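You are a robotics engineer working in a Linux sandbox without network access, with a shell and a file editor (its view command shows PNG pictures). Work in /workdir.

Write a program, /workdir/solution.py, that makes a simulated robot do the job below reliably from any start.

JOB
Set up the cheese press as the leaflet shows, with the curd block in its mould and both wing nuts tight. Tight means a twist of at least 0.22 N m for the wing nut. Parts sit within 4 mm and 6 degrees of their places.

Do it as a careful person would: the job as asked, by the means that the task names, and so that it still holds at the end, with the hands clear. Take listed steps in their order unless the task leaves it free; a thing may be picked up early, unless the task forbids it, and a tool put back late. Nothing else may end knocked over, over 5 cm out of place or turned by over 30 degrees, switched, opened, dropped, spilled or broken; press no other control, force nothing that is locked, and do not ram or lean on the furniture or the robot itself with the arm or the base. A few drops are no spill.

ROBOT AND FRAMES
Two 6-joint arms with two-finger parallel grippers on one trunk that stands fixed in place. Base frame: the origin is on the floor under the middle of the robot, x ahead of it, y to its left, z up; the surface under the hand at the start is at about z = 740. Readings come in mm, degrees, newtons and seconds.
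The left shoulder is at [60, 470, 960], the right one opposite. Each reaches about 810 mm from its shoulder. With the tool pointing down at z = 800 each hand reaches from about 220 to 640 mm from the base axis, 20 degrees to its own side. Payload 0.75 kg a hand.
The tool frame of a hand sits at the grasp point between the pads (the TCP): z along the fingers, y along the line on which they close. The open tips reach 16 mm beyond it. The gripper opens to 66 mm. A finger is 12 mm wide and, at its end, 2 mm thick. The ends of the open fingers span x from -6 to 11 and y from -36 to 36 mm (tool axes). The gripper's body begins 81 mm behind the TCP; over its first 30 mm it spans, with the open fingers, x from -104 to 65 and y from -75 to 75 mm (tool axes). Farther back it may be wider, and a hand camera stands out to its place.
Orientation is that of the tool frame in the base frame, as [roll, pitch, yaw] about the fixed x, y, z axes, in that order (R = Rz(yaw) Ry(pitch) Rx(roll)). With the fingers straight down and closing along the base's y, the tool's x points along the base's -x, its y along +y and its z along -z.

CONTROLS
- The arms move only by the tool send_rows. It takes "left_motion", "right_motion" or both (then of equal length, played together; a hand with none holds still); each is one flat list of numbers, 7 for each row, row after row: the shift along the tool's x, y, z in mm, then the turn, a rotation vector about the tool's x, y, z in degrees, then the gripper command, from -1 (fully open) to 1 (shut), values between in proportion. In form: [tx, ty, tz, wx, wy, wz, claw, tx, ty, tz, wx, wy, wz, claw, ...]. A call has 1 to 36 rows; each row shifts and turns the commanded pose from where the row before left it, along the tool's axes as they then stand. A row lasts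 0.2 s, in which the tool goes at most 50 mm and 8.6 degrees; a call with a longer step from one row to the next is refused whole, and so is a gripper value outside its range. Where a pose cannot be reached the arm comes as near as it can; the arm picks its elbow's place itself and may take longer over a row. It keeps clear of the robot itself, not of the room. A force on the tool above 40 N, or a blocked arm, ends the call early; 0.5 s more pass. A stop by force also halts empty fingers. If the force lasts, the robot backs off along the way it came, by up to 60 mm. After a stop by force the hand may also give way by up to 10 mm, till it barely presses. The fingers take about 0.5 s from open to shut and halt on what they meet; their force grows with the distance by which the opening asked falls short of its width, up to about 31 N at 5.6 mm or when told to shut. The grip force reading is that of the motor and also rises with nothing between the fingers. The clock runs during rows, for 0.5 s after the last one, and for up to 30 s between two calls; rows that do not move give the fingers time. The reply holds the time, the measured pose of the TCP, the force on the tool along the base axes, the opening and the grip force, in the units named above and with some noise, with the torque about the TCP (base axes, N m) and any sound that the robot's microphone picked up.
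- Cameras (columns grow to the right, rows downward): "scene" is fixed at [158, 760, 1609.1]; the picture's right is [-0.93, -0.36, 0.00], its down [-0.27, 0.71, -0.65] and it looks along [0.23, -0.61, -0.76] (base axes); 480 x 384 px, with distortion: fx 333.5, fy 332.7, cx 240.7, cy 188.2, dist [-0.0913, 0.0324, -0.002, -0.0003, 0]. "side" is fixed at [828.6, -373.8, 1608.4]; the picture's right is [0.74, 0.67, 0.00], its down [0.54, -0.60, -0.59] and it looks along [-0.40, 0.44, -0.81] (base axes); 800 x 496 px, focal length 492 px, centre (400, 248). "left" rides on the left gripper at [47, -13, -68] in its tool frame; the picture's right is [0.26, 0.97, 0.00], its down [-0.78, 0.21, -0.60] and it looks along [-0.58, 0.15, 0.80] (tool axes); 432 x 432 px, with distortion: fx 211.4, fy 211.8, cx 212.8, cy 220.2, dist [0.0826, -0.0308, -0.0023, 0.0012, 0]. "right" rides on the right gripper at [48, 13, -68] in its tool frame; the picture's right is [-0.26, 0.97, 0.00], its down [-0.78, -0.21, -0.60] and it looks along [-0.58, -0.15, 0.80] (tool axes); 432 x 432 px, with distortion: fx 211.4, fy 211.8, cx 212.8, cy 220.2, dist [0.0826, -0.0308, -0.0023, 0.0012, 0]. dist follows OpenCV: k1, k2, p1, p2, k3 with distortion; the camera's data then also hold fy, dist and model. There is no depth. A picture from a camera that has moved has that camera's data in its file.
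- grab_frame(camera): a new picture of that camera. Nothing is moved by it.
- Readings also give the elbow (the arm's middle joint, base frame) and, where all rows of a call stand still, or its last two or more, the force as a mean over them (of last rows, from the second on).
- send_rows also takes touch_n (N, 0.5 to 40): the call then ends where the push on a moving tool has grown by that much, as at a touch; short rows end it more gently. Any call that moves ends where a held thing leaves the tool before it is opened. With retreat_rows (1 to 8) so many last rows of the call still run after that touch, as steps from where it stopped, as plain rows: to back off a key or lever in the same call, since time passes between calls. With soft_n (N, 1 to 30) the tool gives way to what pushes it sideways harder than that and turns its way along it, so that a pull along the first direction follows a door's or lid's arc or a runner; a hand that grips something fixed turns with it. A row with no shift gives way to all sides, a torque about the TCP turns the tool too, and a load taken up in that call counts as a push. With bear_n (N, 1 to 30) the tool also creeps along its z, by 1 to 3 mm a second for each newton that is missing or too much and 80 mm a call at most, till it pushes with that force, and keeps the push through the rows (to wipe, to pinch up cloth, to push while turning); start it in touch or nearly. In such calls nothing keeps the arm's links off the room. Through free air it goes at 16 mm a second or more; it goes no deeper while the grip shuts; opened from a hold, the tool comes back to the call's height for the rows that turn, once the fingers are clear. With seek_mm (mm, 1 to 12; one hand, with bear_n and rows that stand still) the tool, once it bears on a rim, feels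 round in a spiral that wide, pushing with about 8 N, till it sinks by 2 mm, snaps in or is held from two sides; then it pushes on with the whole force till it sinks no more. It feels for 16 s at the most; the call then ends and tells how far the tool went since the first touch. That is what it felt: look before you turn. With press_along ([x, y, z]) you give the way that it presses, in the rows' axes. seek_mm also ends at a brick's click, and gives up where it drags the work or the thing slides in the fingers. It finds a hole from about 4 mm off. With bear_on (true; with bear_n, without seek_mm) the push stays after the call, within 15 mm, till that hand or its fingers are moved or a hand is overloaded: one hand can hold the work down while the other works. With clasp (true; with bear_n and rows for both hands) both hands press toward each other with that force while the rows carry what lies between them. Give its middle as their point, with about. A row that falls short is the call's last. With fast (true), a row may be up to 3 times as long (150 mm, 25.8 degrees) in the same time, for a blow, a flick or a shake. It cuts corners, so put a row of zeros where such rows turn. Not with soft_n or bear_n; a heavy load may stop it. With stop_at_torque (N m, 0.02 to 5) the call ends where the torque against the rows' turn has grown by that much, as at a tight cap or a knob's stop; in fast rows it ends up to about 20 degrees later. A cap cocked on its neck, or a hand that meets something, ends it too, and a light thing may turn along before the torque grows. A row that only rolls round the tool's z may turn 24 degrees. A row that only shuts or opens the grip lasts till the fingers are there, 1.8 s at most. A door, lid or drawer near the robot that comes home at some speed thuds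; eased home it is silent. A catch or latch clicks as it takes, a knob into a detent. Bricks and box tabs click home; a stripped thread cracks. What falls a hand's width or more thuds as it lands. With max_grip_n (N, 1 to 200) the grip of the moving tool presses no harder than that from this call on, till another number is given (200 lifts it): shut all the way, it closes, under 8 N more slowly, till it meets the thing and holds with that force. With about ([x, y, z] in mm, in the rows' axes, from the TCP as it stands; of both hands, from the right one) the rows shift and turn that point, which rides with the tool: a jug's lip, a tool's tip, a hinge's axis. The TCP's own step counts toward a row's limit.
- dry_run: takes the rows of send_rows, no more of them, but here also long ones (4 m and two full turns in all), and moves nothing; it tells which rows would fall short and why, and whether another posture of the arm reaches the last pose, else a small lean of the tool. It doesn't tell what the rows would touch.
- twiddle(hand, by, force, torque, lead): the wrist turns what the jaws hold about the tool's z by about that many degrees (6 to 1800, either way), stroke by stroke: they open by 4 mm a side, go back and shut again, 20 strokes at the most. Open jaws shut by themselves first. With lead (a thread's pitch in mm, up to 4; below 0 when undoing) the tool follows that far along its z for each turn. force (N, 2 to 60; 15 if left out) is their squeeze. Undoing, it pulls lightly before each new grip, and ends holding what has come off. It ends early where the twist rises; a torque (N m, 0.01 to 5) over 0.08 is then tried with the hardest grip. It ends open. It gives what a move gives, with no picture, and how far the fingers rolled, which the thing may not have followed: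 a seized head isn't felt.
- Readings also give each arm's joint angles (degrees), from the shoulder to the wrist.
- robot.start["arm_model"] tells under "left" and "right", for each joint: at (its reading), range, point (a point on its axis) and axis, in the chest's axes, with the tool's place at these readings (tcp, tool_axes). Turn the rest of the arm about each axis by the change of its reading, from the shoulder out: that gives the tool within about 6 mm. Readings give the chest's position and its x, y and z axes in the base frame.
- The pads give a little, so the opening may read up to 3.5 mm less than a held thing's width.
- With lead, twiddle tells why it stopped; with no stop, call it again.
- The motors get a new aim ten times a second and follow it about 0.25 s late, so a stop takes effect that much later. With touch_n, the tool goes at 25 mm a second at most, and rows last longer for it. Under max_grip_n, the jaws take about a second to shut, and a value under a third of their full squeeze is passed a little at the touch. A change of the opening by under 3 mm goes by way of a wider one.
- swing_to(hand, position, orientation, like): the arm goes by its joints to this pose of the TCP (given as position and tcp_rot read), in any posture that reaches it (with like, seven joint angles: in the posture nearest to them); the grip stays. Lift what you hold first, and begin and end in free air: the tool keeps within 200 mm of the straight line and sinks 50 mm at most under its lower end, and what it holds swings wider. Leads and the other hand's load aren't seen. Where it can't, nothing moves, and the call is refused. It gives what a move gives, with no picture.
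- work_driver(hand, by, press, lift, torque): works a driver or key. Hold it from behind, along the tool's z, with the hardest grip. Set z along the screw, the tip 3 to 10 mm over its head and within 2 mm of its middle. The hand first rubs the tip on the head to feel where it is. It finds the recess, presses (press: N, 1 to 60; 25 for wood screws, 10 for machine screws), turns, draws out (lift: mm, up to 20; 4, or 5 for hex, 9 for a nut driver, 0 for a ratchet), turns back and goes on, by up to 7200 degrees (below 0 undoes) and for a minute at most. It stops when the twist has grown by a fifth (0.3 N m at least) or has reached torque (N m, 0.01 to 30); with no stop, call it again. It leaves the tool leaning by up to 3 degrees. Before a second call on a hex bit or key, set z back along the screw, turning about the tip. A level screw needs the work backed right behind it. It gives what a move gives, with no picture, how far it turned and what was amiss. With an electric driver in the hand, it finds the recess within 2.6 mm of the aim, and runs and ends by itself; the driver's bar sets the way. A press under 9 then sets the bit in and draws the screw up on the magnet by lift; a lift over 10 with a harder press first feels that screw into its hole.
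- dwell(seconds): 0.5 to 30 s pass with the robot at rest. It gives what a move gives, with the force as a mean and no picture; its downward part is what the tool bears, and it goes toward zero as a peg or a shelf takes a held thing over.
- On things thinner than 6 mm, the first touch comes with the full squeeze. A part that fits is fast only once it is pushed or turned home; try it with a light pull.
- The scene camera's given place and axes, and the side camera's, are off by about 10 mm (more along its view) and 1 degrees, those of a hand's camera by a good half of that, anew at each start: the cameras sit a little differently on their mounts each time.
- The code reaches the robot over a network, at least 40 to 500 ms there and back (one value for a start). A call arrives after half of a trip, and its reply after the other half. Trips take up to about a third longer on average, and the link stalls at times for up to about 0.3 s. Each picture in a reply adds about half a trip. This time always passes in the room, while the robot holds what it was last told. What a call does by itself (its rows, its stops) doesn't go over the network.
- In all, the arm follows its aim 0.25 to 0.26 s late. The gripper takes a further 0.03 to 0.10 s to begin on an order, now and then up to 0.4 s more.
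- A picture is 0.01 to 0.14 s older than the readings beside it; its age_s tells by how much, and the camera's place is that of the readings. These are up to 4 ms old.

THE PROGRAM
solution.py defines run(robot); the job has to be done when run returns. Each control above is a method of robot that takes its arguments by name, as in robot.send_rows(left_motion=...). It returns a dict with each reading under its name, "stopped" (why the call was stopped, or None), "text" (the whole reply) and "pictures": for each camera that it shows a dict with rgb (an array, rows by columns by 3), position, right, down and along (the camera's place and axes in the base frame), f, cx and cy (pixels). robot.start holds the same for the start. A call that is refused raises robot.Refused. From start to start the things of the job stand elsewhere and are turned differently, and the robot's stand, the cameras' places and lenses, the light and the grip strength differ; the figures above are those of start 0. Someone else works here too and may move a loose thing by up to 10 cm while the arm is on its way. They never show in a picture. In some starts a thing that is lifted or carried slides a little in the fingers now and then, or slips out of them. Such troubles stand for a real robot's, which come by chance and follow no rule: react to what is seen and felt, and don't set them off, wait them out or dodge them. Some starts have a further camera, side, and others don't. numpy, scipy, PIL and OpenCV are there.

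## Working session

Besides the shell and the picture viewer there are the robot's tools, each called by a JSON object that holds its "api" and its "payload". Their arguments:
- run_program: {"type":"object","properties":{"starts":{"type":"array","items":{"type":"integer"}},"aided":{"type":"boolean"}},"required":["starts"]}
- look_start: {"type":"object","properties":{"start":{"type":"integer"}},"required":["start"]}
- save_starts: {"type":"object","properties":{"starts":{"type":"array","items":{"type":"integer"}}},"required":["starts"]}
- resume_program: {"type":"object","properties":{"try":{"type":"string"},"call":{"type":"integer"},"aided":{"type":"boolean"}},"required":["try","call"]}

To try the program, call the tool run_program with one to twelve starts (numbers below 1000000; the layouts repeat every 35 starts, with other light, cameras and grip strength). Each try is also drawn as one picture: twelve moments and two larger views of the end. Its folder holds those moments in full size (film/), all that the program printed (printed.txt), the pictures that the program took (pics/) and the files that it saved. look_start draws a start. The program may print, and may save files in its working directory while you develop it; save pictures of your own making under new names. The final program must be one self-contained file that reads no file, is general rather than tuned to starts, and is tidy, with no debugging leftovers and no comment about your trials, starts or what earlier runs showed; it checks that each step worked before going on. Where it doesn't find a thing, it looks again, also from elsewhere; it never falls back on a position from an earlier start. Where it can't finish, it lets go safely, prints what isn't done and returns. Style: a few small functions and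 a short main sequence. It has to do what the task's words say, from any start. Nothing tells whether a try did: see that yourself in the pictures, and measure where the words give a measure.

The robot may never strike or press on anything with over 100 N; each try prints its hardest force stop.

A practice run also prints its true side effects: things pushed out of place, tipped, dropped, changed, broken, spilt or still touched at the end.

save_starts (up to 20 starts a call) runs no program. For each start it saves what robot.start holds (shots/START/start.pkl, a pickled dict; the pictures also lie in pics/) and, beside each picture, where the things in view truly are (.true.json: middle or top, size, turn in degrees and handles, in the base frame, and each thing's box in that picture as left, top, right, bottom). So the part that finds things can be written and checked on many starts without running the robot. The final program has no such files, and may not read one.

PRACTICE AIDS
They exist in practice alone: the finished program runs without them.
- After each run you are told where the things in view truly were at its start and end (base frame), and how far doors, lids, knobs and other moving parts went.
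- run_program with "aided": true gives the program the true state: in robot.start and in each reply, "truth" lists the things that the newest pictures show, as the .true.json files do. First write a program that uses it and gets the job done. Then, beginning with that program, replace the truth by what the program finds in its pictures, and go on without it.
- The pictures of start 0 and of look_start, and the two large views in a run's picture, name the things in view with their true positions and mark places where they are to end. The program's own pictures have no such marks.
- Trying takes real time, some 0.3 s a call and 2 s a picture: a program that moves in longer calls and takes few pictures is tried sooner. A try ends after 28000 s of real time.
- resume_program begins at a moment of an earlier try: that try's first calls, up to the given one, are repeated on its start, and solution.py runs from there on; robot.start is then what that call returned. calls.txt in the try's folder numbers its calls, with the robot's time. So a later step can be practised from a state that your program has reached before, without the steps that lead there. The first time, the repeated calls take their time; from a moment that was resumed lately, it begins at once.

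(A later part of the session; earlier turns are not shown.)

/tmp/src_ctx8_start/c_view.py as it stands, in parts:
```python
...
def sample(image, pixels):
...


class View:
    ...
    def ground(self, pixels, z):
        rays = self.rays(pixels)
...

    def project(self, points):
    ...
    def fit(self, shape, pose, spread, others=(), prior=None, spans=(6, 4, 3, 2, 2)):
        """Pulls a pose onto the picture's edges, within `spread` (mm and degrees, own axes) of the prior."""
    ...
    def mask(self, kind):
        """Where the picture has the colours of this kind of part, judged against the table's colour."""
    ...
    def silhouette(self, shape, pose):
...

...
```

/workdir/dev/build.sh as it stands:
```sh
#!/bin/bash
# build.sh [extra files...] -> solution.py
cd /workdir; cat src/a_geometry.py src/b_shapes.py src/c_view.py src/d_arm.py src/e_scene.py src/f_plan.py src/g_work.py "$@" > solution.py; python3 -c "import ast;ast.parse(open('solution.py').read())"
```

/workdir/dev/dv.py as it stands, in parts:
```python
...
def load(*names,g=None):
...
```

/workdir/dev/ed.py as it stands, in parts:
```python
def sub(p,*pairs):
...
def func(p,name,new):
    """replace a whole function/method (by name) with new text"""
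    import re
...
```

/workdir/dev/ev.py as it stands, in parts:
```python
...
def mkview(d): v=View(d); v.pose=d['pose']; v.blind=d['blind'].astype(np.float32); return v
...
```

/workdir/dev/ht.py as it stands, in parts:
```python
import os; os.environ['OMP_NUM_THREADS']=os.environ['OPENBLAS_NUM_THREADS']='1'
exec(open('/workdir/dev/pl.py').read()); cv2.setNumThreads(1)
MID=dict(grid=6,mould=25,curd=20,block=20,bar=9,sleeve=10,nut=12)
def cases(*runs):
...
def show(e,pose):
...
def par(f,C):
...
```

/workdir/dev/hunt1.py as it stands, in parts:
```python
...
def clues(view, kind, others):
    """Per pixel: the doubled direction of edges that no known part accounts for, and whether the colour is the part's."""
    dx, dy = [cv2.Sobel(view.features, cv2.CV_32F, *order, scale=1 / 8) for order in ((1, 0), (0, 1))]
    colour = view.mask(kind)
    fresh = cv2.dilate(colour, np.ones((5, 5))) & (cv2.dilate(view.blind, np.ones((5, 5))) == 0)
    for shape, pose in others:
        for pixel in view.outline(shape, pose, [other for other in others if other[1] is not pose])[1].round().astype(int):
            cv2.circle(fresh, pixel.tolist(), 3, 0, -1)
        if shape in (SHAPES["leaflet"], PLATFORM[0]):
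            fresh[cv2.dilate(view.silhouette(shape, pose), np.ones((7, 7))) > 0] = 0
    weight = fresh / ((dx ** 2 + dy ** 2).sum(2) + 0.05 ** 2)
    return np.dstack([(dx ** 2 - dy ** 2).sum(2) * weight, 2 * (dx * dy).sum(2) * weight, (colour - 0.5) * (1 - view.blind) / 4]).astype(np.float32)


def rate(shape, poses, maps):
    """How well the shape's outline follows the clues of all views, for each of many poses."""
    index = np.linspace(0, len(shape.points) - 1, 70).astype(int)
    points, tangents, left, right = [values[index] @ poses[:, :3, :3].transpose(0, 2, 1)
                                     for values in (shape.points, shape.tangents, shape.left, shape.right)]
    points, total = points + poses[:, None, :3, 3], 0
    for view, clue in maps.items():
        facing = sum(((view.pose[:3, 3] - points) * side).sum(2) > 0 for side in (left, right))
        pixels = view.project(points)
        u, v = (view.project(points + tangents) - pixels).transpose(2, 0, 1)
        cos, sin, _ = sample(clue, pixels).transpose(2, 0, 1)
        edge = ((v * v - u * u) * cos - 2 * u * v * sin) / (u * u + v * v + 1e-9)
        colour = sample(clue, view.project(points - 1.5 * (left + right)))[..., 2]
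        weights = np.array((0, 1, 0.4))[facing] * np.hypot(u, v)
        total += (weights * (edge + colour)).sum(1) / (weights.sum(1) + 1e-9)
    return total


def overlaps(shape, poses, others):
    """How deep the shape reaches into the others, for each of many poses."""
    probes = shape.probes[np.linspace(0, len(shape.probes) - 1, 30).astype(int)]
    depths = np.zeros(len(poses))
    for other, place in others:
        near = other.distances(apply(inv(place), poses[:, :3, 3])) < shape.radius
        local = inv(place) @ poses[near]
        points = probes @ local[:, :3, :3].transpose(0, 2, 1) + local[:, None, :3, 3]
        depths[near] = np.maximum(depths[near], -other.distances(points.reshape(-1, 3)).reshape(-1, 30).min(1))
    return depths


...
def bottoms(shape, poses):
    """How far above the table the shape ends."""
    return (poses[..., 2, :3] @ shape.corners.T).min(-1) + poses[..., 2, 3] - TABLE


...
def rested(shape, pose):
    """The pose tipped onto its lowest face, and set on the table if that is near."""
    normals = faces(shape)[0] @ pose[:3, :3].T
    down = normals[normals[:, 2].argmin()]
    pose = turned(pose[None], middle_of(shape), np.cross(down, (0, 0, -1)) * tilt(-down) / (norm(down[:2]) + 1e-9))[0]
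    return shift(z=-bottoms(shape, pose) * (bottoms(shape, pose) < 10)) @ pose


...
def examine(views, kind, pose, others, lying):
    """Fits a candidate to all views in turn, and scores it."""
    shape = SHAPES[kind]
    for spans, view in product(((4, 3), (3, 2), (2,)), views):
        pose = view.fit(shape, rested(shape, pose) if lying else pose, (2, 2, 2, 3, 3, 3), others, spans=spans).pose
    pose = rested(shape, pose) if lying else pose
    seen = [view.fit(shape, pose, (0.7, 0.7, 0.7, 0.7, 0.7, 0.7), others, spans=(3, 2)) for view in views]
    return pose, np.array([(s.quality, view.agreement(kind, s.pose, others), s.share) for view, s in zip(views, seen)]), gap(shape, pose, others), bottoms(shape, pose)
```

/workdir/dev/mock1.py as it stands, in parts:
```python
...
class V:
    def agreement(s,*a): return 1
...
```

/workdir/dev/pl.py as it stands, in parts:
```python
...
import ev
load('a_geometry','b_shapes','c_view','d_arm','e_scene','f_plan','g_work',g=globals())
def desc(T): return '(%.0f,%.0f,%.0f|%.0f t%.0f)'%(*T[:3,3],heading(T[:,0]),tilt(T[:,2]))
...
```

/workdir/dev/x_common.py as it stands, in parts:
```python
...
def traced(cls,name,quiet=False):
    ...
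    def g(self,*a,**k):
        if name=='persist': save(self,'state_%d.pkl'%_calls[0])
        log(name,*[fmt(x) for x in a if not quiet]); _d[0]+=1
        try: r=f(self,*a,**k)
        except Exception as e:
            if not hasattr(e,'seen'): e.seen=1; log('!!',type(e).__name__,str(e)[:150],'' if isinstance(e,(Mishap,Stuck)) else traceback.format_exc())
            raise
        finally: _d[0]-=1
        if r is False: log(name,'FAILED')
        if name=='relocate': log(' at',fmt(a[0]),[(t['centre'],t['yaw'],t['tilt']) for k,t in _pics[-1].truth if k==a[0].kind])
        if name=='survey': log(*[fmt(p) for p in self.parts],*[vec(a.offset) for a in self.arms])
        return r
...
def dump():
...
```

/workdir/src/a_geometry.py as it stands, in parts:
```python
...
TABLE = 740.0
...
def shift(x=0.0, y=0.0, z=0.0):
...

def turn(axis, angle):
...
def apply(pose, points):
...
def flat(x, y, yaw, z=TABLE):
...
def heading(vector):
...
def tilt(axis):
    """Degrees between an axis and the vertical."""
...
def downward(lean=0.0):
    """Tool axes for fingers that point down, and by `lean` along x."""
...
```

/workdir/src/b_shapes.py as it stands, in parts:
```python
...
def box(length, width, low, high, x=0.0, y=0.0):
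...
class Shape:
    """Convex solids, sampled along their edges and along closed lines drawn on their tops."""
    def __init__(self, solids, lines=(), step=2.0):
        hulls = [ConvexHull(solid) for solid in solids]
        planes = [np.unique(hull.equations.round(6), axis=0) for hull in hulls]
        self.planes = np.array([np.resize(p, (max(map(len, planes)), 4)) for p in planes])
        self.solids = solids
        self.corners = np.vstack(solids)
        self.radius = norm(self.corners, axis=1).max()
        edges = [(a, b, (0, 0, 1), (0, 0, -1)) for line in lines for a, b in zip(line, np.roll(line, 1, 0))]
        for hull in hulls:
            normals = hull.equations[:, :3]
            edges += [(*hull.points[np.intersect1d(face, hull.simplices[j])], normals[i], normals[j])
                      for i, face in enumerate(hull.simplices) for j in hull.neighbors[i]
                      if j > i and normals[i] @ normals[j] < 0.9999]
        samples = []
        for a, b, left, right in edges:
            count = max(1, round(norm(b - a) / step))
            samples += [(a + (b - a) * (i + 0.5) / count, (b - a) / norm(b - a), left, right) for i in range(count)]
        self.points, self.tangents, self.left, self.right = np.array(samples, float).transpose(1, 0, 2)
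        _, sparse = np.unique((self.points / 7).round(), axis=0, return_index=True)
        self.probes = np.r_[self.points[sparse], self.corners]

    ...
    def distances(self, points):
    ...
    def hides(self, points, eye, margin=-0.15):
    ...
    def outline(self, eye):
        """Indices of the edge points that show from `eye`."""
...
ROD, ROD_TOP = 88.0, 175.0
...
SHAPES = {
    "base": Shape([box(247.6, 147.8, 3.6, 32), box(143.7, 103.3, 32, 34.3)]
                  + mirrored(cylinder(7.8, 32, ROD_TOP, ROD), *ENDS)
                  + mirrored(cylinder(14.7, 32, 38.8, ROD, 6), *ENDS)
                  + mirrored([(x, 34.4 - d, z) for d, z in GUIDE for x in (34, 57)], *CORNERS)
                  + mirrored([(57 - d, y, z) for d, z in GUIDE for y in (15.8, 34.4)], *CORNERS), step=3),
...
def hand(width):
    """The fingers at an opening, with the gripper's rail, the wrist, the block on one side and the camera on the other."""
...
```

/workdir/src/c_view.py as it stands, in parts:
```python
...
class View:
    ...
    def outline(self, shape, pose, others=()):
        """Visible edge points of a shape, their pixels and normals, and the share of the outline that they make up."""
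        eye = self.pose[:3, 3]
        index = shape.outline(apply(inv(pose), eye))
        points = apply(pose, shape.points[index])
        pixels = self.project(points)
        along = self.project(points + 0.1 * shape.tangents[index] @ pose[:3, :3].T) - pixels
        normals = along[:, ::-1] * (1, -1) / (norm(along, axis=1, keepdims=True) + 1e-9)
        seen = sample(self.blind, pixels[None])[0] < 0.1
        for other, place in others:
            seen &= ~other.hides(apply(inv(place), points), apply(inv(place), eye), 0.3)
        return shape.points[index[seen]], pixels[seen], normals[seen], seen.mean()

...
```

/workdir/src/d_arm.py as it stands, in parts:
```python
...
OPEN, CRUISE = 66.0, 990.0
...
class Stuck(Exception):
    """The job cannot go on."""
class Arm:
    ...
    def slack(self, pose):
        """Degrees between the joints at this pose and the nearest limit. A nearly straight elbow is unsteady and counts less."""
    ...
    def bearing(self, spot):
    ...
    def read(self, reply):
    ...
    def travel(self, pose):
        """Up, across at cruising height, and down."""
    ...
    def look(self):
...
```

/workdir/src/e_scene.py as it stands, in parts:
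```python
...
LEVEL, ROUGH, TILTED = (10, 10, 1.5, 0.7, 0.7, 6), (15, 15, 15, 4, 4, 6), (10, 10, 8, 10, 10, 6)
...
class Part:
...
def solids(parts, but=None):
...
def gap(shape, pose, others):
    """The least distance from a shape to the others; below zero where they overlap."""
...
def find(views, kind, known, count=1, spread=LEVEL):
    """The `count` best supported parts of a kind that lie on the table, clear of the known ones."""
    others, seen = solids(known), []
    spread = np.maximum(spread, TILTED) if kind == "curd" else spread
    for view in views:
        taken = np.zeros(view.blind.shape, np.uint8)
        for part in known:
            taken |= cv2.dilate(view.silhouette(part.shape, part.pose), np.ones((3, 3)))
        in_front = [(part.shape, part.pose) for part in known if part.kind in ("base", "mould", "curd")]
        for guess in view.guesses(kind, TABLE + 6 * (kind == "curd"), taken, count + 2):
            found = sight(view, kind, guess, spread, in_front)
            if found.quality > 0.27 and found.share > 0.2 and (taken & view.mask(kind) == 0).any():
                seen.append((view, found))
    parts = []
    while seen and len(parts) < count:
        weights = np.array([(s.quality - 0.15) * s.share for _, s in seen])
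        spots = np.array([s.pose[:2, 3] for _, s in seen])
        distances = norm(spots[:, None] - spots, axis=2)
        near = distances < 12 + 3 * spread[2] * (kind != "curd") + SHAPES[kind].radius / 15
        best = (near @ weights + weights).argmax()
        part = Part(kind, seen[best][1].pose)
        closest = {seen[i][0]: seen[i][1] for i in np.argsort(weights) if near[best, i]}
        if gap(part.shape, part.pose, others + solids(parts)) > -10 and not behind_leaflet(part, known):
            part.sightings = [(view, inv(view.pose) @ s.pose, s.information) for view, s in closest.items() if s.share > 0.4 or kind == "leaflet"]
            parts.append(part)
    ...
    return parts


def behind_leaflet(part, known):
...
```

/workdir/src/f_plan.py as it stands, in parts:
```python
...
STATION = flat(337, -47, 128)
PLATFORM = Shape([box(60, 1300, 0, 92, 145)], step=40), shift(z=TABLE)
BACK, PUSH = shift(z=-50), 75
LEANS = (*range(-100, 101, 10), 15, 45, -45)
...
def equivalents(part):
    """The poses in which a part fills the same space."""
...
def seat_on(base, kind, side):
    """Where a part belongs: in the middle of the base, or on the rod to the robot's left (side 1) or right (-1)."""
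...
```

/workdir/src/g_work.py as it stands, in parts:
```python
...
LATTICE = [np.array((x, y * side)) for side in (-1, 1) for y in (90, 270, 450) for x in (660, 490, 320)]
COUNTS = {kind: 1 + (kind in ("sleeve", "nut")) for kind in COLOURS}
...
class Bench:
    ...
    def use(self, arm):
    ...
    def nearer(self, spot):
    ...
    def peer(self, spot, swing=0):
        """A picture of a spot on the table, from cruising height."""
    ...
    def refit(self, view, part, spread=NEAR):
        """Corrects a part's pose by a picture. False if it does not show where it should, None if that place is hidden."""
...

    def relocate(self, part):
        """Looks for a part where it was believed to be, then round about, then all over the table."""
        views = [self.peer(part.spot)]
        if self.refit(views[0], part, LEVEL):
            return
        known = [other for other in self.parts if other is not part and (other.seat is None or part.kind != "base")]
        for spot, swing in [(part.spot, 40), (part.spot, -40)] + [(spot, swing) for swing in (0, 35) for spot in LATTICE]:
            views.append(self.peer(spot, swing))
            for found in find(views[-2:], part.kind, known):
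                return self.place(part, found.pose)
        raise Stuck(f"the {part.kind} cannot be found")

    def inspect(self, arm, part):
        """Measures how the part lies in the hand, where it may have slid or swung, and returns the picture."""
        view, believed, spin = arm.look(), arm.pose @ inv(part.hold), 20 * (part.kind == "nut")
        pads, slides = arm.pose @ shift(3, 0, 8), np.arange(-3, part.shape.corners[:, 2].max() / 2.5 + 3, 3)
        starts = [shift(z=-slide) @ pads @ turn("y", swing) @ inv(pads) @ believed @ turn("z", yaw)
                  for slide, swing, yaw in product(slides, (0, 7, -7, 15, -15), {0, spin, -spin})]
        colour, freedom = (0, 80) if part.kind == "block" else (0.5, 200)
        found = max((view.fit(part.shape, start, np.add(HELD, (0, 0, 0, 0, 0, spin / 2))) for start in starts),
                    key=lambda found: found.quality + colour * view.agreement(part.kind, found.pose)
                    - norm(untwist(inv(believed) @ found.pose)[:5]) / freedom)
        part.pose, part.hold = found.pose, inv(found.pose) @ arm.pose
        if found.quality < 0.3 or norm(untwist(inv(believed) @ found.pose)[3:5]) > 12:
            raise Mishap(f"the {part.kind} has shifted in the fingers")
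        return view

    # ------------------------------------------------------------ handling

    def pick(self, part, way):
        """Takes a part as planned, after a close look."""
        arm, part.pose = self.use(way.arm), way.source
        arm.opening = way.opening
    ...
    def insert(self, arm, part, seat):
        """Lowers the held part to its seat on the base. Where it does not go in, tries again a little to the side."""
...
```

```bash
cd /workdir; cat > src/e_hunt.py <<'EOF'

# ---------------------------------------------------------------- finding a part that may lie anyhow

PLATFORM = Shape([box(60, 1300, 0, 92, 145)], step=40), shift(z=TABLE)
RODLESS = Shape([solid for solid in SHAPES["base"].solids if solid[:, 2].max() < ROD_TOP], step=9)


def clues(view, kind, others):
    """Per pixel: the doubled direction of edges that no known part accounts for, and whether the colour is the part's."""
    dx, dy = [cv2.Sobel(view.features, cv2.CV_32F, *order, scale=1 / 8) for order in ((1, 0), (0, 1))]
    colour = view.mask(kind)
    fresh = cv2.dilate(colour, np.ones((5, 5))) & (cv2.dilate(view.blind, np.ones((5, 5))) == 0)
    for shape, pose in others:
        for pixel in view.outline(shape, pose, [other for other in others if other[1] is not pose])[1].round().astype(int):
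            cv2.circle(fresh, pixel.tolist(), 2, 0, -1)
        if shape in (SHAPES["leaflet"], PLATFORM[0]):
            fresh[cv2.dilate(view.silhouette(shape, pose), np.ones((7, 7))) > 0] = 0
    weight = fresh / ((dx ** 2 + dy ** 2).sum(2) + 0.05 ** 2)
    return np.dstack([(dx ** 2 - dy ** 2).sum(2) * weight, 2 * (dx * dy).sum(2) * weight, (colour - 0.5) * (1 - view.blind) / 4]).astype(np.float32)


def rate(shape, poses, maps):
    """How well the shape's outline follows the clues of all views, for each of many poses."""
    index = np.linspace(0, len(shape.points) - 1, 70).astype(int)
    points, tangents, left, right = [values[index] @ poses[:, :3, :3].transpose(0, 2, 1)
                                     for values in (shape.points, shape.tangents, shape.left, shape.right)]
    points, total = points + poses[:, None, :3, 3], 0
    for view, clue in maps.items():
        facing = sum(((view.pose[:3, 3] - points) * side).sum(2) > 0 for side in (left, right))
        pixels = view.project(points)
        u, v = (view.project(points + tangents) - pixels).transpose(2, 0, 1)
        cos, sin, _ = sample(clue, pixels).transpose(2, 0, 1)
        edge = ((v * v - u * u) * cos - 2 * u * v * sin) / (u * u + v * v + 1e-9)
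        colour = sample(clue, view.project(points - 1.5 * (left + right)))[..., 2]
        weights = np.array((0, 1, 0.4))[facing] * np.hypot(u, v)
        total += (weights * (edge + colour)).sum(1) / (weights.sum(1) + 1e-9)
    return total


def overlaps(shape, poses, others):
    """How deep the shape reaches into the others, for each of many poses."""
    probes, depths = shape.probes[np.linspace(0, len(shape.probes) - 1, 30).astype(int)], np.zeros(len(poses))
    for other, place in others:
        near = other.distances(apply(inv(place), poses[:, :3, 3])) < shape.radius
        local = inv(place) @ poses[near]
        points = probes @ local[:, :3, :3].transpose(0, 2, 1) + local[:, None, :3, 3]
        depths[near] = np.maximum(depths[near], -other.distances(points.reshape(-1, 3)).reshape(-1, 30).min(1))
    return depths


def bottoms(shape, poses):
    """How far above the table the shape ends."""
    return (poses[..., 2, :3] @ shape.corners.T).min(-1) + poses[..., 2, 3] - TABLE


def nudged(shape, poses, steps):
    """The poses, shifted and turned about the shape's middle by steps in the base's axes."""
    poses, middles = poses.copy(), poses[:, :3] @ (*shape.middle, 1)
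    poses[:, :3, :3] = Rotation.from_rotvec(steps[:, 3:], degrees=True).as_matrix() @ poses[:, :3, :3]
    poses[:, :3, 3] = middles + steps[:, :3] - poses[:, :3, :3] @ shape.middle
    return poses


def rested(shape, pose):
    """The pose tipped onto its lowest face, and set on the table if that is near."""
    down = min(shape.faces @ pose[:3, :3].T, key=lambda normal: normal[2])
    pose = nudged(shape, pose[None], np.r_[0, 0, 0, np.cross(down, (0, 0, -1)) * tilt(-down) / (norm(down[:2]) + 1e-9)][None])[0]
    return shift(z=-bottoms(shape, pose) * (bottoms(shape, pose) < 10)) @ pose


def draw_lots(weights, count):
    return np.random.choice(weights.size, count, p=weights.ravel() / weights.sum(dtype=float))


def strew(shape, maps, others, raised):
    """Poses on one of the shape's faces, thickest where the views agree on clues: on the table, or raised near other things."""
    heat = {view: cv2.GaussianBlur(norm(clue[..., :2], axis=2), (0, 0), 2 + shape.radius / 8) * (clue[..., 2] > 0) + 1e-9 for view, clue in maps.items()}
    attitudes = np.array([turn("y", -tilt(-down)) @ turn("z", -heading(-down)) @ shift(*-shape.middle) for down in shape.faces])
    count = 6000 * len(maps)
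    poses = nudged(shape, attitudes[draw_lots(shape.areas, count)], np.random.random((count, 1)) * (0, 0, 0, 0, 0, 360))
    z = raised * np.random.choice((30, 70, 170), count) * np.random.random(count) - bottoms(shape, poses)
    spots = np.vstack([view.ground(np.c_[np.unravel_index(draw_lots(heat[view], 6000), heat[view].shape)[::-1]], heights)
                       for view, heights in zip(maps, z.reshape(len(maps), -1, 1))])
    poses[:, :3, 3] += np.c_[spots[:, :2], z]
    room = np.min([other.distances(apply(inv(place), spots)) for other, place in others], axis=0)
    possible = (spots[:, 0] > 150) & (spots[:, 0] < 860) & (abs(spots[:, 1]) < 650) & (room < shape.radius / 2 + 10 if raised else room > 3)
    votes = sum(np.sqrt(sample(heat[view], view.project(spots[None]))[0]) for view in maps) ** 3
    return poses[np.unique(draw_lots(votes * (possible + 1e-9), 8000))]


def jumble(shape, seats):
    """Poses of a part that has fallen on or into its seat."""
    poses = np.repeat(seats, 4000 // len(seats), axis=0)
    steps = np.random.normal(size=(len(poses), 6)) * (5, 10, 0, 50, 10, 6) * np.random.random((len(poses), 1)) ** 0.5
    steps[:, 2] = np.random.uniform(-3, 42, len(poses))
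    return nudged(shape, poses, (steps.reshape(-1, 2, 3) @ seats[0][:3, :3].T).reshape(-1, 6))


def climb(shape, poses, maps, others, free):
    """Lets the best poses wander towards ever sharper clues, along the table or freely, and returns a few distinct ones."""
    for count, rounds, grain in ((800, 0, 1), (120, 0, 1), (60, 10, 1), (30, 15, 0.7), (20, 20, 0.5), (20, 20, 0.3)):
        mm = max(grain * (2.5 + shape.radius / 20), 1.5)
        blurred = {view: cv2.GaussianBlur(clue, (0, 0), 0.75 * mm) * np.float32((0.75 * mm, 0.75 * mm, 1)) for view, clue in maps.items()}
        trials, scores = poses, np.full(len(poses), -np.inf)
        for _ in range(rounds + 1):
            rated = rate(shape, trials, blurred) - 0.1 * np.maximum(overlaps(shape, trials, others if count < 800 else []) - 2, 0)
            poses[rated > scores], scores = trials[rated > scores], np.maximum(rated, scores)
            sizes = mm * np.repeat((0.6, 40 / shape.corners[:, 1:].max()), 3) * (1, 1, free, free, free, 1)
            trials = nudged(shape, poses, np.random.normal(size=(len(poses), 6)) * sizes)
            trials[:, 2, 3] -= np.minimum(bottoms(shape, trials), 0)
        poses = poses[np.argsort(-scores)[:count]]
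    distinct = []
    for pose in poses:
        if all(shape.distances(apply(inv(other) @ pose, shape.corners)).max() > 4 for other in distinct):
            distinct.append(pose)
    return distinct[:4]


def examine(views, kind, pose, others, lying):
    """Fits a candidate to all views in turn, and scores it."""
    shape = SHAPES[kind]
    for spans, view in product(((4, 3), (3, 2), (2,)), views):
        pose = view.fit(shape, rested(shape, pose) if lying else pose, (2, 2, 2, 3, 3, 3), others, spans=spans).pose
    pose = rested(shape, pose) if lying else pose
    seen = [view.fit(shape, pose, (0.7, 0.7, 0.7, 0.7, 0.7, 0.7), others, spans=(3, 2)) for view in views]
    return pose, np.array([(s.quality, view.agreement(kind, s.pose, others), s.share) for view, s in zip(views, seen)])
EOF
python3 - <<'EOF'
import sys; sys.path.insert(0,'/workdir/dev')
from ed import *
sub('b_shapes',"""        self.radius = norm(self.corners, axis=1).max()
""","""        self.radius, self.middle = norm(self.corners, axis=1).max(), np.array((0, 0, self.corners[:, 2].max() / 2))
        whole = ConvexHull(self.corners)
        self.faces, self.areas = whole.equations[:, :3], norm(np.cross(*np.diff(whole.points[whole.simplices], axis=1).transpose(1, 0, 2)), axis=1)
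""")
sub('f_plan',"PLATFORM = Shape([box(60, 1300, 0, 92, 145)], step=40), shift(z=TABLE)\n","")
sub('/workdir/dev/pl.py',"'e_scene',","'e_scene','e_hunt',")
sub('/workdir/dev/build.sh',"src/e_scene.py ","src/e_scene.py src/e_hunt.py ")
EOF
cat > dev/h4.py <<'EOF'
# collect finalists with their measures -> /tmp/fin.pkl
exec(open('/workdir/dev/ht.py').read())
C=cases('032','033')
def f(j):
    r,i,e=C[j]; V=[mkview(d) for d in e['V']]; known=[Part(k,p) for k,p,s in e['known']]; t=time.time(); k=e['kind']; others=solids(known)+[PLATFORM]
    W=V[:3] if norm(e['start'][:2,3]-e['truth']['centre'][:2])<130 else V[3:e['wide']][-3:]
    base=[p for p in known if p.kind=='base'][0].pose; out=[]; shape=SHAPES[k]
    hard=[(RODLESS if s is SHAPES['base'] else s,p) for s,p in others]
    seats=[seat_on(base,k,s) for s in ((1,-1) if k in('sleeve','nut') else (1,))]
    for views in (W,V[-3:]):
        maps={v:clues(v,k,others) for v in views}
        P=[(n,p) for n,pop in enumerate((strew(shape,maps,others,0),strew(shape,maps,others,1),jumble(shape,seats))) for p in climb(shape,pop,maps,hard,n>0)]
        P+=[(3,s) for s in seats]+[(-1,e['pose'])]; o=[]
        for n,p in P:
            for l in ((1,) if n in(0,3) else (0,1)):
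                pose,m=examine(views,k,p,others,l)
                b={view: cv2.GaussianBlur(clue, (0, 0), 1.5) * np.float32((1.5, 1.5, 1)) for view, clue in maps.items()}
                o.append((n,l,pose,m,gap(shape,pose,hard),gap(shape,pose,others),bottoms(shape,pose),rate(shape,pose[None],b)[0]/len(views),
                  gap(shape,pose,solids([q for q in known if q.kind in('leaflet',k)]))-99*behind_leaflet(Part(k,pose),known),norm(pose[:2,3]-(e['start'] if views is W else e['pose'])[:2,3])))
        out.append(o)
    e={a:b for a,b in e.items() if a!='V'}
    return r,i,e,out,time.time()-t
import multiprocessing as mp
with mp.Pool(2) as p: R=p.map(f,range(len(C)),1)
pickle.dump(R,open('/tmp/fin.pkl','wb')); print(np.mean([r[-1] for r in R]))
EOF
cat > dev/h5.py <<'EOF'
exec(open('/workdir/dev/ht.py').read())
R=pickle.load(open('/tmp/fin.pkl','rb'))
def score(k,n,l,pose,m,gh,g,b,rt,gl,dist):
    q,a,s=m.T
    x=(q*np.maximum(a,0)**.5*s).sum()/(s.sum()+.6)
    x-=max(-gh-3,0)*.03+max(-b-3,0)*.03+max(15-gl,0)*.02+dist/4000
    if not(l and abs(b)<.1): x-=max(g-3,0)*.03
    return x-.06*(not l)
n=[0,0]
for r,i,e,out,t in R:
    line=f"{r}:{i} {e['kind']} t{e['truth']['tilt']} z{e['truth']['centre'][2]-740:.0f}"; bad=0
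    for w,o in enumerate(out):
        S=[(score(e['kind'],*c),c) for c in o]; s,c=max([x for x in S if x[1][0]>-1],key=lambda x:x[0]); st=max(x[0] for x in S if x[1][0]==-1)
        gh=max([x[0] for x in S if show(e,x[1][2]).startswith('BAD')]+[-1])
        line+=f" | {show(e,c[2])} {'L' if c[1] else 'F'}{c[0]} s{s:.2f} r{c[7]:.2f} T{st:.2f} g{gh:.2f}"; n[w]+=show(e,c[2]).startswith('ok')
    print(line)
print(n,len(R))
EOF
time python3 dev/h4.py; python3 dev/h5.py | grep -v "ok.*ok"
```

```text
multiprocessing.pool.RemoteTraceback: 
"""
Traceback (most recent call last):
  File "/workdir/dev/h4.py", line 16, in f
    pose,m=examine(views,k,p,others,l)
           ~~~~~~~^^^^^^^^^^^^^^^^^^^^
  File "e_hunt", line 123, in examine
  File "c_view", line 87, in fit
  File "c_view", line 63, in outline
  File "c_view", line 10, in sample
    cv2.imwrite(f,np.vstack([np.hstack(ims[i:i+n]) for i in range(0,len(ims),n)]))
           ~~~~^^^^^^^^^^^^^^^^^^^^^^^^^^^^^^^^^^^^^^^^^^^^^^^^^^^^^^^^^^^^^^^^^^^
cv2.error: OpenCV(4.12.0) /io/opencv/modules/imgproc/src/imgwarp.cpp:1703: error: (-215:Assertion failed) !_map1.empty() in function 'remap'

"""

The above exception was the direct cause of the following exception:

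Traceback (most recent call last):
  File "/workdir/dev/h4.py", line 24, in <module>
    with mp.Pool(2) as p: R=p.map(f,range(len(C)),1)
                            ~~~~~^^^^^^^^^^^^^^^^^^^
cv2.error: OpenCV(4.12.0) /io/opencv/modules/imgproc/src/imgwarp.cpp:1703: error: (-215:Assertion failed) !_map1.empty() in function 'remap'


real	5m53.095s
user	11m8.590s
sys	0m14.125s
Traceback (most recent call last):
  File "/workdir/dev/h5.py", line 13, in <module>
    S=[(score(e['kind'],*c),c) for c in o]; s,c=max([x for x in S if x[1][0]>-1],key=lambda x:x[0]); st=max(x[0] for x in S if x[1][0]==-1)
        ~~~~~^^^^^^^^^^^^^^
TypeError: score() missing 4 required positional arguments: 'b', 'rt', 'gl', and 'dist'
```

```bash
cd /workdir; python3 - <<'EOF'
import sys; sys.path.insert(0,'/workdir/dev')
from ed import *
sub('c_view',"""        seen = sample(self.blind, pixels[None])[0] < 0.1
""","""        seen = sample(self.blind, np.r_[pixels, [self.centre]][None])[0, :-1] < 0.1
""","seen.mean()","seen.sum() / max(len(seen), 1)")
EOF
time python3 dev/h4.py; python3 dev/h5.py | grep -v "ok.*ok"
```

```text
11.908243699073791
032_56:2 curd t42 z102 | pos -9,-12,-21 t3 y2 L2 s0.15 r0.15 T0.30 g-1.00 | pos -9,-5,-28 t47 y0 L1 s0.21 r0.27 T0.35 g0.01
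032_56:3 curd t35 z103 | pos -15,-14,-22 t9 y0 L1 s0.22 r0.18 T0.25 g-1.00 | ok  -2,-1,-1 t0 y-1 F2 s0.27 r0.29 T0.34 g0.09
032_57:9 block t21 z35 | ok  1,0,0 t0 y0 F1 s0.44 r0.53 T0.45 g0.15 | pos 2,0,-14 t158 y-2 L0 s0.15 r0.31 T0.32 g0.06
033_62:3 curd t90 z70 | pos 0,-4,9 t-89 y0 L2 s0.54 r0.25 T0.57 g-0.23 | ok  3,4,-1 t0 y1 L1 s0.40 r0.48 T0.44 g-0.35
033_62:9 bar t180 z9 | ok  6,7,0 t0 y0 L1 s0.56 r0.97 T0.56 g-0.04 | pos 14,9,0 t0 y0 L0 s0.63 r0.73 T0.73 g0.52
033_62:10 bar t180 z106 | pos 0,-1,9 t31 y0 F1 s0.64 r0.35 T0.59 g0.18 | ok  1,7,-1 t0 y0 L1 s0.67 r0.30 T0.71 g0.47
033_62:11 bar t180 z106 | pos 0,-1,10 t30 y1 F1 s0.66 r0.33 T0.57 g0.10 | ok  4,4,-1 t0 y0 L1 s0.65 r0.34 T0.63 g0.11
033_62:13 sleeve t0 z43 | BAD -141,36,-3 t76 y0 F1 s0.30 r0.26 T0.38 g0.30 | ok  4,5,1 t0 y0 L1 s0.67 r0.67 T0.66 g0.12
033_62:14 sleeve t0 z125 | ok  6,4,-1 t0 y0 L1 s0.39 r0.29 T0.31 g0.29 | pos 10,9,35 t0 y0 L2 s0.16 r0.06 T0.30 g0.14
033_62:15 nut t0 z184 | ok  6,4,0 t0 y0 L2 s0.57 r0.42 T0.57 g-0.04 | pos 9,4,3 t0 y-24 L2 s0.19 r0.21 T0.39 g-0.04
033_62:16 nut t120 z8 | BAD 104,79,169 t-119 y46 L3 s-0.00 r-0.12 T0.06 g-0.00 | pos 10,7,6 t-81 y14 L1 s0.17 r0.00 T0.02 g-0.03
033_65:7 block t180 z53 | ok  4,-3,-1 t0 y0 L1 s0.52 r0.33 T0.52 g0.11 | pos 18,10,0 t-179 y0 L1 s0.10 r0.20 T0.48 g-0.03
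033_65:9 bar t0 z9 | ok  6,-4,0 t0 y0 L1 s0.78 r0.86 T0.78 g-0.08 | pos 12,-21,0 t0 y0 L0 s0.31 r0.42 T0.41 g-0.08
033_65:12 bar t180 z106 | ok  7,-1,-3 t0 y0 L1 s0.64 r0.43 T0.65 g0.53 | pos -5,13,-1 t0 y0 L1 s0.55 r0.33 T0.71 g-0.05
033_65:15 sleeve t0 z125 | BAD -101,27,-80 t89 y0 L1 s0.29 r0.25 T-0.12 g0.29 | pos 6,-3,29 t0 y0 L3 s0.17 r-0.06 T0.45 g0.11
[42, 40] 50
real	5m3.518s
user	9m33.729s
sys	0m13.002s
```

```bash
cd /workdir; python3 - <<'EOF'
import sys; sys.path.insert(0,'/workdir/dev')
from ed import *
func('e_hunt','climb','''
def softened(maps, mm):
    sigmas = [mm * view.focal[0] / max(view.pose[2, 3] - TABLE - 20, 100) for view in maps]
    return {view: cv2.GaussianBlur(clue, (0, 0), sigma) * np.float32((sigma, sigma, 1)) for (view, clue), sigma in zip(maps.items(), sigmas)}


def distinct(shape, poses):
    kept = []
    for pose in poses:
        if all(shape.distances(apply(inv(other) @ pose, shape.corners)).max() > 4 for other in kept):
            kept.append(pose)
    return kept


def climb(shape, poses, maps, others, free):
    """Lets the best poses wander towards ever sharper clues, along the table or freely, and returns a few distinct ones."""
    for count, rounds, grain in ((800, 0, 1), (120, 0, 1), (60, 10, 1), (30, 15, 0.7), (20, 20, 0.5), (20, 20, 0.3)):
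        mm = max(grain * (2.5 + shape.radius / 20), 1.5)
        trials, scores, soft = poses, np.full(len(poses), -np.inf), softened(maps, mm)
        sizes = mm * np.repeat((0.6, 40 / shape.corners[:, 1:].max()), 3) * (1, 1, free, free, free, 1)
        for _ in range(rounds + 1):
            rated = rate(shape, trials, soft) - 0.03 * np.maximum(overlaps(shape, trials, others if count < 800 else []) - 2, 0)
            poses[rated > scores], scores = trials[rated > scores], np.maximum(rated, scores)
            trials = nudged(shape, poses, np.random.normal(size=(len(poses), 6)) * sizes)
            trials[:, 2, 3] -= np.minimum(bottoms(shape, trials), 0)
        poses = poses[np.argsort(-scores)[:count]]
    return distinct(shape, poses)[:3]
''')
sub('e_hunt',"""    return total


def overlaps""","""    return total / len(maps)


def overlaps""")
func('e_hunt','examine','''
def examine(views, kind, pose, others, lying):
    """Fits a pose to all views in turn, and scores it by edges and colour."""
    shape = SHAPES[kind]
    for spans, view in product(((4, 3), (3, 2), (2,)), views):
        pose = view.fit(shape, rested(shape, pose) if lying else pose, (2, 2, 2, 3, 3, 3), others, spans=spans).pose
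    pose = rested(shape, pose) if lying else pose
    seen = {view: view.fit(shape, pose, np.full(6, 0.7), others, spans=(3, 2)) for view in views}
    score = sum(found.quality * found.share * max(view.agreement(kind, found.pose, others), 0) ** 0.5 for view, found in seen.items())
    return score / (sum(found.share for found in seen.values()) + 0.6), pose


def hunt(views, part, known, seats, hints):
    """Scores and poses for a part in any attitude, the best first. They count for less where it would not stay."""
    shape, others, found = part.shape, solids(known) + [PLATFORM], []
    firm = [(RODLESS if other is SHAPES["base"] else other, pose) for other, pose in others]
    alike = solids(other for other in known if other.kind in ("leaflet", part.kind))
    maps = {view: clues(view, part.kind, others) for view in views}
    free = [*hints, *climb(shape, strew(shape, maps, others, True), maps, firm, True), *climb(shape, jumble(shape, seats), maps, firm, True)]
    level = [*seats, *climb(shape, strew(shape, maps, others, False), maps, firm, False), *(rested(shape, pose) for pose in free)]
    for lying, poses in ((True, level), (False, free)):
        for score, pose in (examine(views, part.kind, pose, others, lying) for pose in distinct(shape, poses)):
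            hovering = 0 if lying and bottoms(shape, pose) < 1 else gap(shape, pose, others)
            flaws = np.array((-gap(shape, pose, firm), -bottoms(shape, pose), hovering, 18 - gap(shape, pose, alike)))
            score += 0.3 * rate(shape, pose[None], softened(maps, 2))[0] - 0.06 * (not lying) - 0.03 * np.maximum(flaws - 3, 0).sum()
            found.append((score - behind_leaflet(pose, known), pose))
    return sorted(found, key=lambda pair: -pair[0])
''')
sub('e_scene',"behind_leaflet(part, known):\n    places = [apply(inv(other.pose), part.pose[:3, 3])","behind_leaflet(pose, known):\n    places = [apply(inv(other.pose), pose[:3, 3])","not behind_leaflet(part, known)","not behind_leaflet(part.pose, known)")
EOF
cat > dev/h4.py <<'EOF'
exec(open('/workdir/dev/ht.py').read())
C=cases('032','033'); A=sys.argv[1:]
C=[c for c in C if (f'{c[0]}:{c[1]}' in A if A else c[2]['truth']['tilt']>2 and c[2]['kind'] not in('mould','bar') or c[2]['truth']['centre'][2]>770 or c[2]['kind']=='sleeve' or c[1]%5==0)]
def f(j):
    r,i,e=C[j]; V=[mkview(d) for d in e['V']]; known=[Part(k,p) for k,p,s in e['known']]; t=time.time(); k=e['kind']
    W=V[:3] if norm(e['start'][:2,3]-e['truth']['centre'][:2])<130 else V[3:e['wide']][-3:]
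    base=[p for p in known if p.kind=='base'][0].pose; part=Part(k,e['start'])
    seats=[seat_on(base,k,s) for s in ((1,-1) if k in('sleeve','nut') else (1,))]
    line=f"{r}:{i} {e['kind']} t{e['truth']['tilt']} z{e['truth']['centre'][2]-740:.0f}"; H=[part.pose]
    for views in (W,W[1:]+V[-3:]):
        F=hunt(views,part,known,seats,H); H=[p for s,p in F[:3]]
        gh=max([s for s,p in F if show(e,p).startswith('BAD')]+[-1])
        line+=f" | {show(e,F[0][1])} s{F[0][0]:.2f} g{gh:.2f}"
    return line+' %.0fs'%(time.time()-t)
par(f,C)
EOF
time python3 dev/h4.py
```

```text
032_56:0 grid t0 z41 | ok  -1,-1,0 t0 y0 s0.64 g-1.00 | ok  -2,0,1 t0 y0 s0.77 g-0.07 14s
032_56:2 curd t42 z102 | pos -13,-13,-20 t2 y0 s0.19 g-0.81 | pos -7,-10,-26 t47 y0 s0.29 g-0.72 14s
032_56:3 curd t35 z103 | ok  0,0,2 t10 y0 s0.34 g-0.88 | ok  -1,-2,3 t10 y0 s0.44 g-0.07 16s
032_56:5 curd t36 z102 | pos -3,0,6 t9 y0 s0.37 g-0.03 | ok  -1,0,1 t1 y0 s0.43 g0.10 14s
032_57:0 grid t0 z6 | ok  1,-1,0 t0 y0 s0.85 g-0.00 | ok  1,0,0 t0 y0 s0.88 g0.00 11s
032_57:5 mould t90 z29 | ok  0,0,0 t0 y0 s0.85 g0.15 | ok  1,0,0 t0 y0 s0.89 g0.13 17s
032_57:7 curd t20 z27 | ok  0,-1,-2 t0 y0 s0.86 g-0.00 | ok  0,0,-2 t0 y0 s0.84 g-0.01 13s
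032_57:8 curd t5 z54 | ok  1,0,-2 t-4 y0 s0.71 g0.52 | ok  1,0,-2 t-4 y0 s0.67 g0.33 14s
032_57:9 block t21 z35 | ok  1,0,0 t0 y0 s0.63 g0.07 | ok  1,1,-1 t0 y0 s0.60 g0.01 17s
032_57:10 bar t180 z9 | ok  1,0,0 t0 y0 s0.83 g0.06 | ok  1,0,0 t0 y0 s1.04 g0.01 17s
032_58:0 grid t0 z6 | ok  -3,0,0 t0 y0 s0.95 g-0.00 | ok  -3,-1,0 t0 y0 s1.01 g-0.00 11s
032_58:1 grid t12 z52 | ok  -2,1,-1 t0 y-1 s0.74 g-1.00 | ok  -3,0,0 t0 y0 s0.90 g-1.00 12s
032_59:0 grid t22 z52 | ok  -3,4,-1 t2 y0 s0.71 g-1.00 | ok  -2,5,-2 t2 y2 s0.63 g-1.00 11s
032_60:0 grid t0 z41 | ok  -1,-3,0 t0 y0 s0.76 g-1.00 | ok  -2,-3,0 t0 y0 s0.88 g-1.00 13s
033_62:0 mould t0 z25 | ok  1,4,0 t0 y0 s0.69 g0.19 | ok  2,4,0 t0 y0 s0.76 g0.20 18s
033_62:1 mould t0 z72 | pos 3,0,6 t0 y0 s0.47 g-0.13 | ok  4,5,1 t0 y1 s0.57 g-0.17 16s
033_62:2 curd t47 z102 | ok  3,4,0 t-1 y1 s0.53 g0.06 | ok  4,4,-1 t-2 y0 s0.54 g-0.32 16s
033_62:3 curd t90 z70 | pos 0,1,3 t-89 y1 s0.61 g-0.19 | ok  3,3,-1 t0 y1 s0.66 g-0.23 14s
033_62:4 block t0 z117 | ok  6,3,0 t0 y0 s0.42 g0.17 | ok  5,5,0 t0 y1 s0.47 g0.08 11s
033_62:10 bar t180 z106 | ok  6,4,-3 t0 y0 s0.75 g0.24 | ok  4,4,-1 t0 y0 s0.87 g0.14 18s
033_62:11 bar t180 z106 | ok  8,3,-3 t0 y0 s0.69 g0.16 | ok  6,2,-1 t0 y0 s0.83 g0.67 15s
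033_62:13 sleeve t0 z43 | BAD -141,36,-2 t76 y0 s0.40 g0.40 | ok  4,5,1 t0 y0 s0.78 g0.27 9s
033_62:14 sleeve t0 z125 | BAD -101,33,-80 t83 y0 s0.34 g0.34 | BAD -81,55,-78 t89 y0 s0.19 g0.19 12s
033_62:15 nut t0 z184 | ok  7,4,0 t0 y0 s0.69 g-0.00 | ok  6,6,0 t0 y-1 s0.59 g-0.01 9s
033_62:16 nut t120 z8 | BAD 128,-53,39 t-16 y43 s-0.02 g-0.02 | pos 10,7,6 t-81 y13 s0.22 g-0.02 12s
033_65:0 grid t0 z6 | ok  9,-3,0 t0 y0 s0.93 g0.02 | ok  8,-3,0 t0 y0 s0.88 g-0.01 9s
033_65:5 mould t90 z29 | ok  5,-4,0 t0 y0 s0.87 g0.10 | ok  6,-5,0 t0 y0 s0.72 g0.05 10s
033_65:7 block t180 z53 | ok  4,-3,-2 t0 y0 s0.63 g0.18 | ok  4,-3,0 t0 y0 s0.71 g0.02 14s
033_65:8 block t118 z19 | ok  6,-2,0 t-2 y1 s0.66 g0.14 | ok  4,-2,0 t-2 y0 s0.63 g0.04 13s
033_65:10 bar t0 z9 | ok  6,-4,0 t0 y0 s0.95 g-0.00 | ok  4,-4,0 t0 y0 s1.03 g-0.01 13s
033_65:12 bar t180 z106 | ok  8,-1,-3 t0 y0 s0.77 g0.20 | ok  5,-2,-1 t0 y0 s0.89 g0.66 17s
033_65:13 sleeve t0 z10 | ok  5,0,0 t0 y0 s0.37 g0.02 | ok  4,0,0 t0 y0 s0.39 g0.19 6s
033_65:14 sleeve t0 z10 | ok  4,-2,0 t0 y0 s0.73 g-0.00 | ok  3,-3,0 t0 y0 s0.68 g0.21 11s
033_65:15 sleeve t0 z125 | BAD -100,28,-83 t89 y0 s0.36 g0.36 | ok  5,-3,0 t0 y0 s0.52 g0.32 9s
real	3m48.256s
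user	7m15.085s
sys	0m6.267s
```

```bash
cd /workdir; python3 - <<'EOF'
import sys; sys.path.insert(0,'/workdir/dev')
from ed import *
sub('e_hunt',"else gap(shape, pose, others)\n","else min(gap(shape, pose, others), 12)\n")
func('g_work','stoop','''
    def stoop(self, part):
        """Up to three pictures of a part from different sides, from as close as the hand can safely come."""
        middle, others, views = apply(part.pose, part.shape.middle), solids(self.parts) + [PLATFORM], []
        arm = self.use(self.nearer(middle[:2]))
        for swing in (0, 50, -50, 100, -100, 150, -150):
            for back, lean in product(np.arange(70, 230, 20) + part.shape.radius, (0, 15, -15, 30, 45)):
                tool = flat(*middle[:2], arm.bearing(middle) + swing, middle[2]) @ downward(lean) @ shift(15, 0, -back)
                eye = apply(inv(PLATFORM[1]) @ tool, arm.mount[:3, 3])
                if (len(views) < 3 and arm.slack(tool) > 5 and gap(hand(OPEN), tool, others) > 25
                        and not PLATFORM[0].hides([middle - (0, 0, TABLE)], eye)[0]):
                    arm.travel(tool)
                    views.append(arm.look())
                    break
        return views
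''')
func('g_work','relocate','''
    def relocate(self, part):
        """Looks for a part where it was believed to be, and then all over the table. It may lie anyhow."""
        if part.kind == "base":
            return self.relocate_base(part)
        known, last, best = [other for other in self.parts if other is not part], part.pose, (0.22, None)
        seats = [seat_on(self.base.pose, part.kind, side) for side in (1, -1)[:COUNTS[part.kind]]]
        spots = sorted(LATTICE, key=lambda spot: norm(spot - part.spot) + 200 * (self.nearer(spot) is not self.nearer(part.spot)))
        for spot in [part.spot] + spots:
            views = [self.peer(spot, swing) for swing in (40, 0, -40)]
            found = hunt(views, part, known, seats, [last] + [other.pose for other in find(views, part.kind, known)])
            if found[0][0] > max(best[0] - 0.05, 0.17):
                part.pose = found[0][1]
                best = max(best, hunt(views + self.stoop(part), part, known, seats, [pose for _, pose in found[:3]])[0], key=lambda pair: pair[0])
            if best[0] > 0.38:
                break
        if best[1] is None:
            raise Stuck(f"the {part.kind} cannot be found")
        part.pose = best[1]
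        part.pose = max(equivalents(part), key=lambda pose: round(pose[2, 2], 2))

    def relocate_base(self, base):
        views = [self.peer(base.spot)]
        if self.refit(views[0], base, LEVEL):
            return
        known = [part for part in self.parts if part is not base and part.seat is None]
        for spot, swing in [(base.spot, 40), (base.spot, -40)] + [(spot, swing) for swing in (0, 35) for spot in LATTICE]:
            views.append(self.peer(spot, swing))
            for found in find(views[-2:], "base", known):
                return self.place(base, found.pose)
        raise Stuck("the base cannot be found")
''')
EOF
cat dev/p2.py; python3 dev/p2.py 032_56 033_62 2>&1 | cut -c1-200
```

```text
exec(open('/workdir/dev/pl.py').read())
last=None
for r,i,e in all_events(*sys.argv[1:]):
    key=(r,e['kind'],e['truth']['tilt']//15,tuple(np.round(np.array(e['truth']['centre'])/25)))
    if key==last: continue
    last=key; b,p=bench(r,e); others=solids(b.parts,p); t=time.time()
    if p.kind!='nut': b.adopt(p)
    if p.seat is not None: print(r,i,p.kind,'seated'); continue
    w=plan_seating(b.arms,p,seat_on(b.base.pose,p.kind,1),others); how='seat'
    if not w: how='shift'; w=plan_shift(b.arms,p,plan_taker(b.arms,p,b.base.pose,1),others,[])
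    t1=time.time(); a,s,en=plan_push(b.arms,p,others)
    print(r,i,p.kind,desc(p.pose),how,w and 'c%.1f w%.1f lam%.0f lean%.0f %s'%(w.cost,w.width,tilt(-w.hold[:,2]),tilt(-(w.source@w.hold)[:,2]),w.arm.side[0]),'| push',a and (a.side[0],(en-s)[:2,3].round()),'%.0f+%.0fs'%(t1-t,time.time()-t1),flush=True)
```

```bash
cd /workdir; python3 dev/p2.py 032 033 2>&1 | cut -c1-200 | grep -v " seat c[0-5]\."
```

```text
032_56 0 grid seated
032_56 2 curd (327,-63,827|129 t46) shift c17.4 w60.0 lam40 lean6 r | push ('r', array([ -4., -75.])) 5+1s
032_57 1 mould (363,135,769|-49 t90) shift c9.2 w3.4 lam40 lean50 l | push ('l', array([-50.,  56.])) 7+0s
032_57 2 mould (423,191,768|-42 t90) shift c8.9 w3.4 lam40 lean50 l | push ('l', array([-74.,  10.])) 4+0s
032_57 3 mould (414,181,769|145 t90) shift c9.0 w3.4 lam40 lean50 l | push ('l', array([-74.,  12.])) 4+0s
032_57 5 mould (413,152,769|143 t90) shift c9.1 w3.4 lam40 lean50 l | push ('l', array([-56.,  50.])) 5+0s
032_57 8 curd (394,-7,772|129 t6) seat c10.4 w46.0 lam10 lean11 l | push ('l', array([-43.,  61.])) 2+1s
032_57 10 bar (463,-31,756|125 t178) shift c16.7 w36.1 lam20 lean20 r | push ('r', array([-22.,  72.])) 2+0s
032_57 11 bar (417,25,757|127 t173) shift None | push ('l', array([-45.,  56.])) 1+1s
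032_58 1 grid (330,-42,786|133 t13) shift c12.7 w58.1 lam0 lean13 r | push ('r', array([-66., -35.])) 5+1s
032_59 0 grid (333,-54,785|129 t23) shift c11.2 w58.1 lam10 lean25 r | push ('r', array([-41., -63.])) 4+2s
032_60 0 grid seated
032_60 1 mould (380,105,772|67 t88) shift c9.3 w3.4 lam40 lean52 l | push ('l', array([-15.,  74.])) 3+0s
032_60 3 mould (416,29,740|-53 t0) seat c14.0 w58.0 lam0 lean0 l | push ('l', array([-47.,  58.])) 1+0s
032_60 5 mould (394,200,771|89 t38) shift c0.8 w58.0 lam20 lean18 l | push ('l', array([-70., -27.])) 0+0s
032_60 6 mould (359,317,772|-77 t38) shift c1.2 w58.0 lam20 lean18 l | push ('l', array([  4., -75.])) 0+0s
032_60 7 mould (292,431,798|111 t36) shift c1.3 w58.0 lam20 lean17 l | push ('l', array([ 74., -12.])) 0+0s
032_60 8 mould (262,536,767|74 t90) shift c10.2 w3.4 lam45 lean45 l | push ('l', array([71., 23.])) 1+0s
033_61 0 grid seated
033_61 2 block (275,-31,825|20 t98) shift c6.1 w22.0 lam50 lean48 r | push ('r', array([ 42., -62.])) 1+1s
033_61 7 block (238,-16,828|43 t96) shift c5.4 w12.6 lam90 lean7 r | push ('r', array([ 11., -74.])) 1+0s
033_62 1 mould seated
033_62 2 curd (348,-48,826|-52 t43) shift c31.1 w40.0 lam90 lean49 l | push ('r', array([ -6., -75.])) 4+1s
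033_62 3 curd (352,-43,807|-53 t87) shift None | push None 2+2s
033_62 6 bar (659,-161,740|-75 t0) shift None | push ('r', array([-37., -61.])) 0+0s
033_62 7 bar (624,-218,740|-75 t0) shift None | push ('r', array([-41., -59.])) 0+0s
033_62 9 bar (550,-268,756|18 t171) shift c0.6 w36.0 lam10 lean10 r | push ('r', array([-46., -59.])) 0+0s
033_62 10 bar (334,-56,854|128 t179) shift c7.3 w36.0 lam0 lean1 r | push ('r', array([ -5., -75.])) 0+1s
033_62 14 sleeve (383,-130,855|120 t0) shift None | push ('r', array([ 75., -15.])) 1+2s
033_62 16 nut (186,-66,754|-100 t122) shift None | push None 0+3s
033_63 0 mould seated
033_64 0 grid seated
033_65 5 mould (615,72,770|-84 t91) shift c12.1 w3.4 lam40 lean51 l | push ('l', array([-65., -33.])) 1+0s
033_65 7 block (426,-122,810|77 t179) shift None | push ('r', array([-21., -72.])) 0+0s
033_65 8 block (447,-193,767|-90 t123) shift c5.2 w12.6 lam90 lean34 r | push ('r', array([-31., -68.])) 1+0s
033_65 9 bar (615,-232,740|-74 t0) shift None | push ('r', array([ 30., -69.])) 0+0s
033_65 11 bar (508,-129,757|71 t179) shift c2.4 w36.0 lam0 lean1 r | push ('r', array([ 10., -74.])) 0+0s
033_65 12 bar (332,-48,854|126 t179) shift c5.2 w36.0 lam0 lean1 r | push ('r', array([-67., -34.])) 1+1s
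033_65 13 sleeve (176,-233,740|-6 t0) shift None | push None 2+1s
033_65 15 sleeve (384,-121,855|5 t0) shift None | push ('r', array([-51., -55.])) 2+2s
033_65 17 sleeve (395,-111,855|83 t0) shift None | push ('r', array([-17., -73.])) 1+1s
033_65 21 nut (468,-157,753|123 t114) shift None | push ('r', array([ 10., -74.])) 0+0s
```

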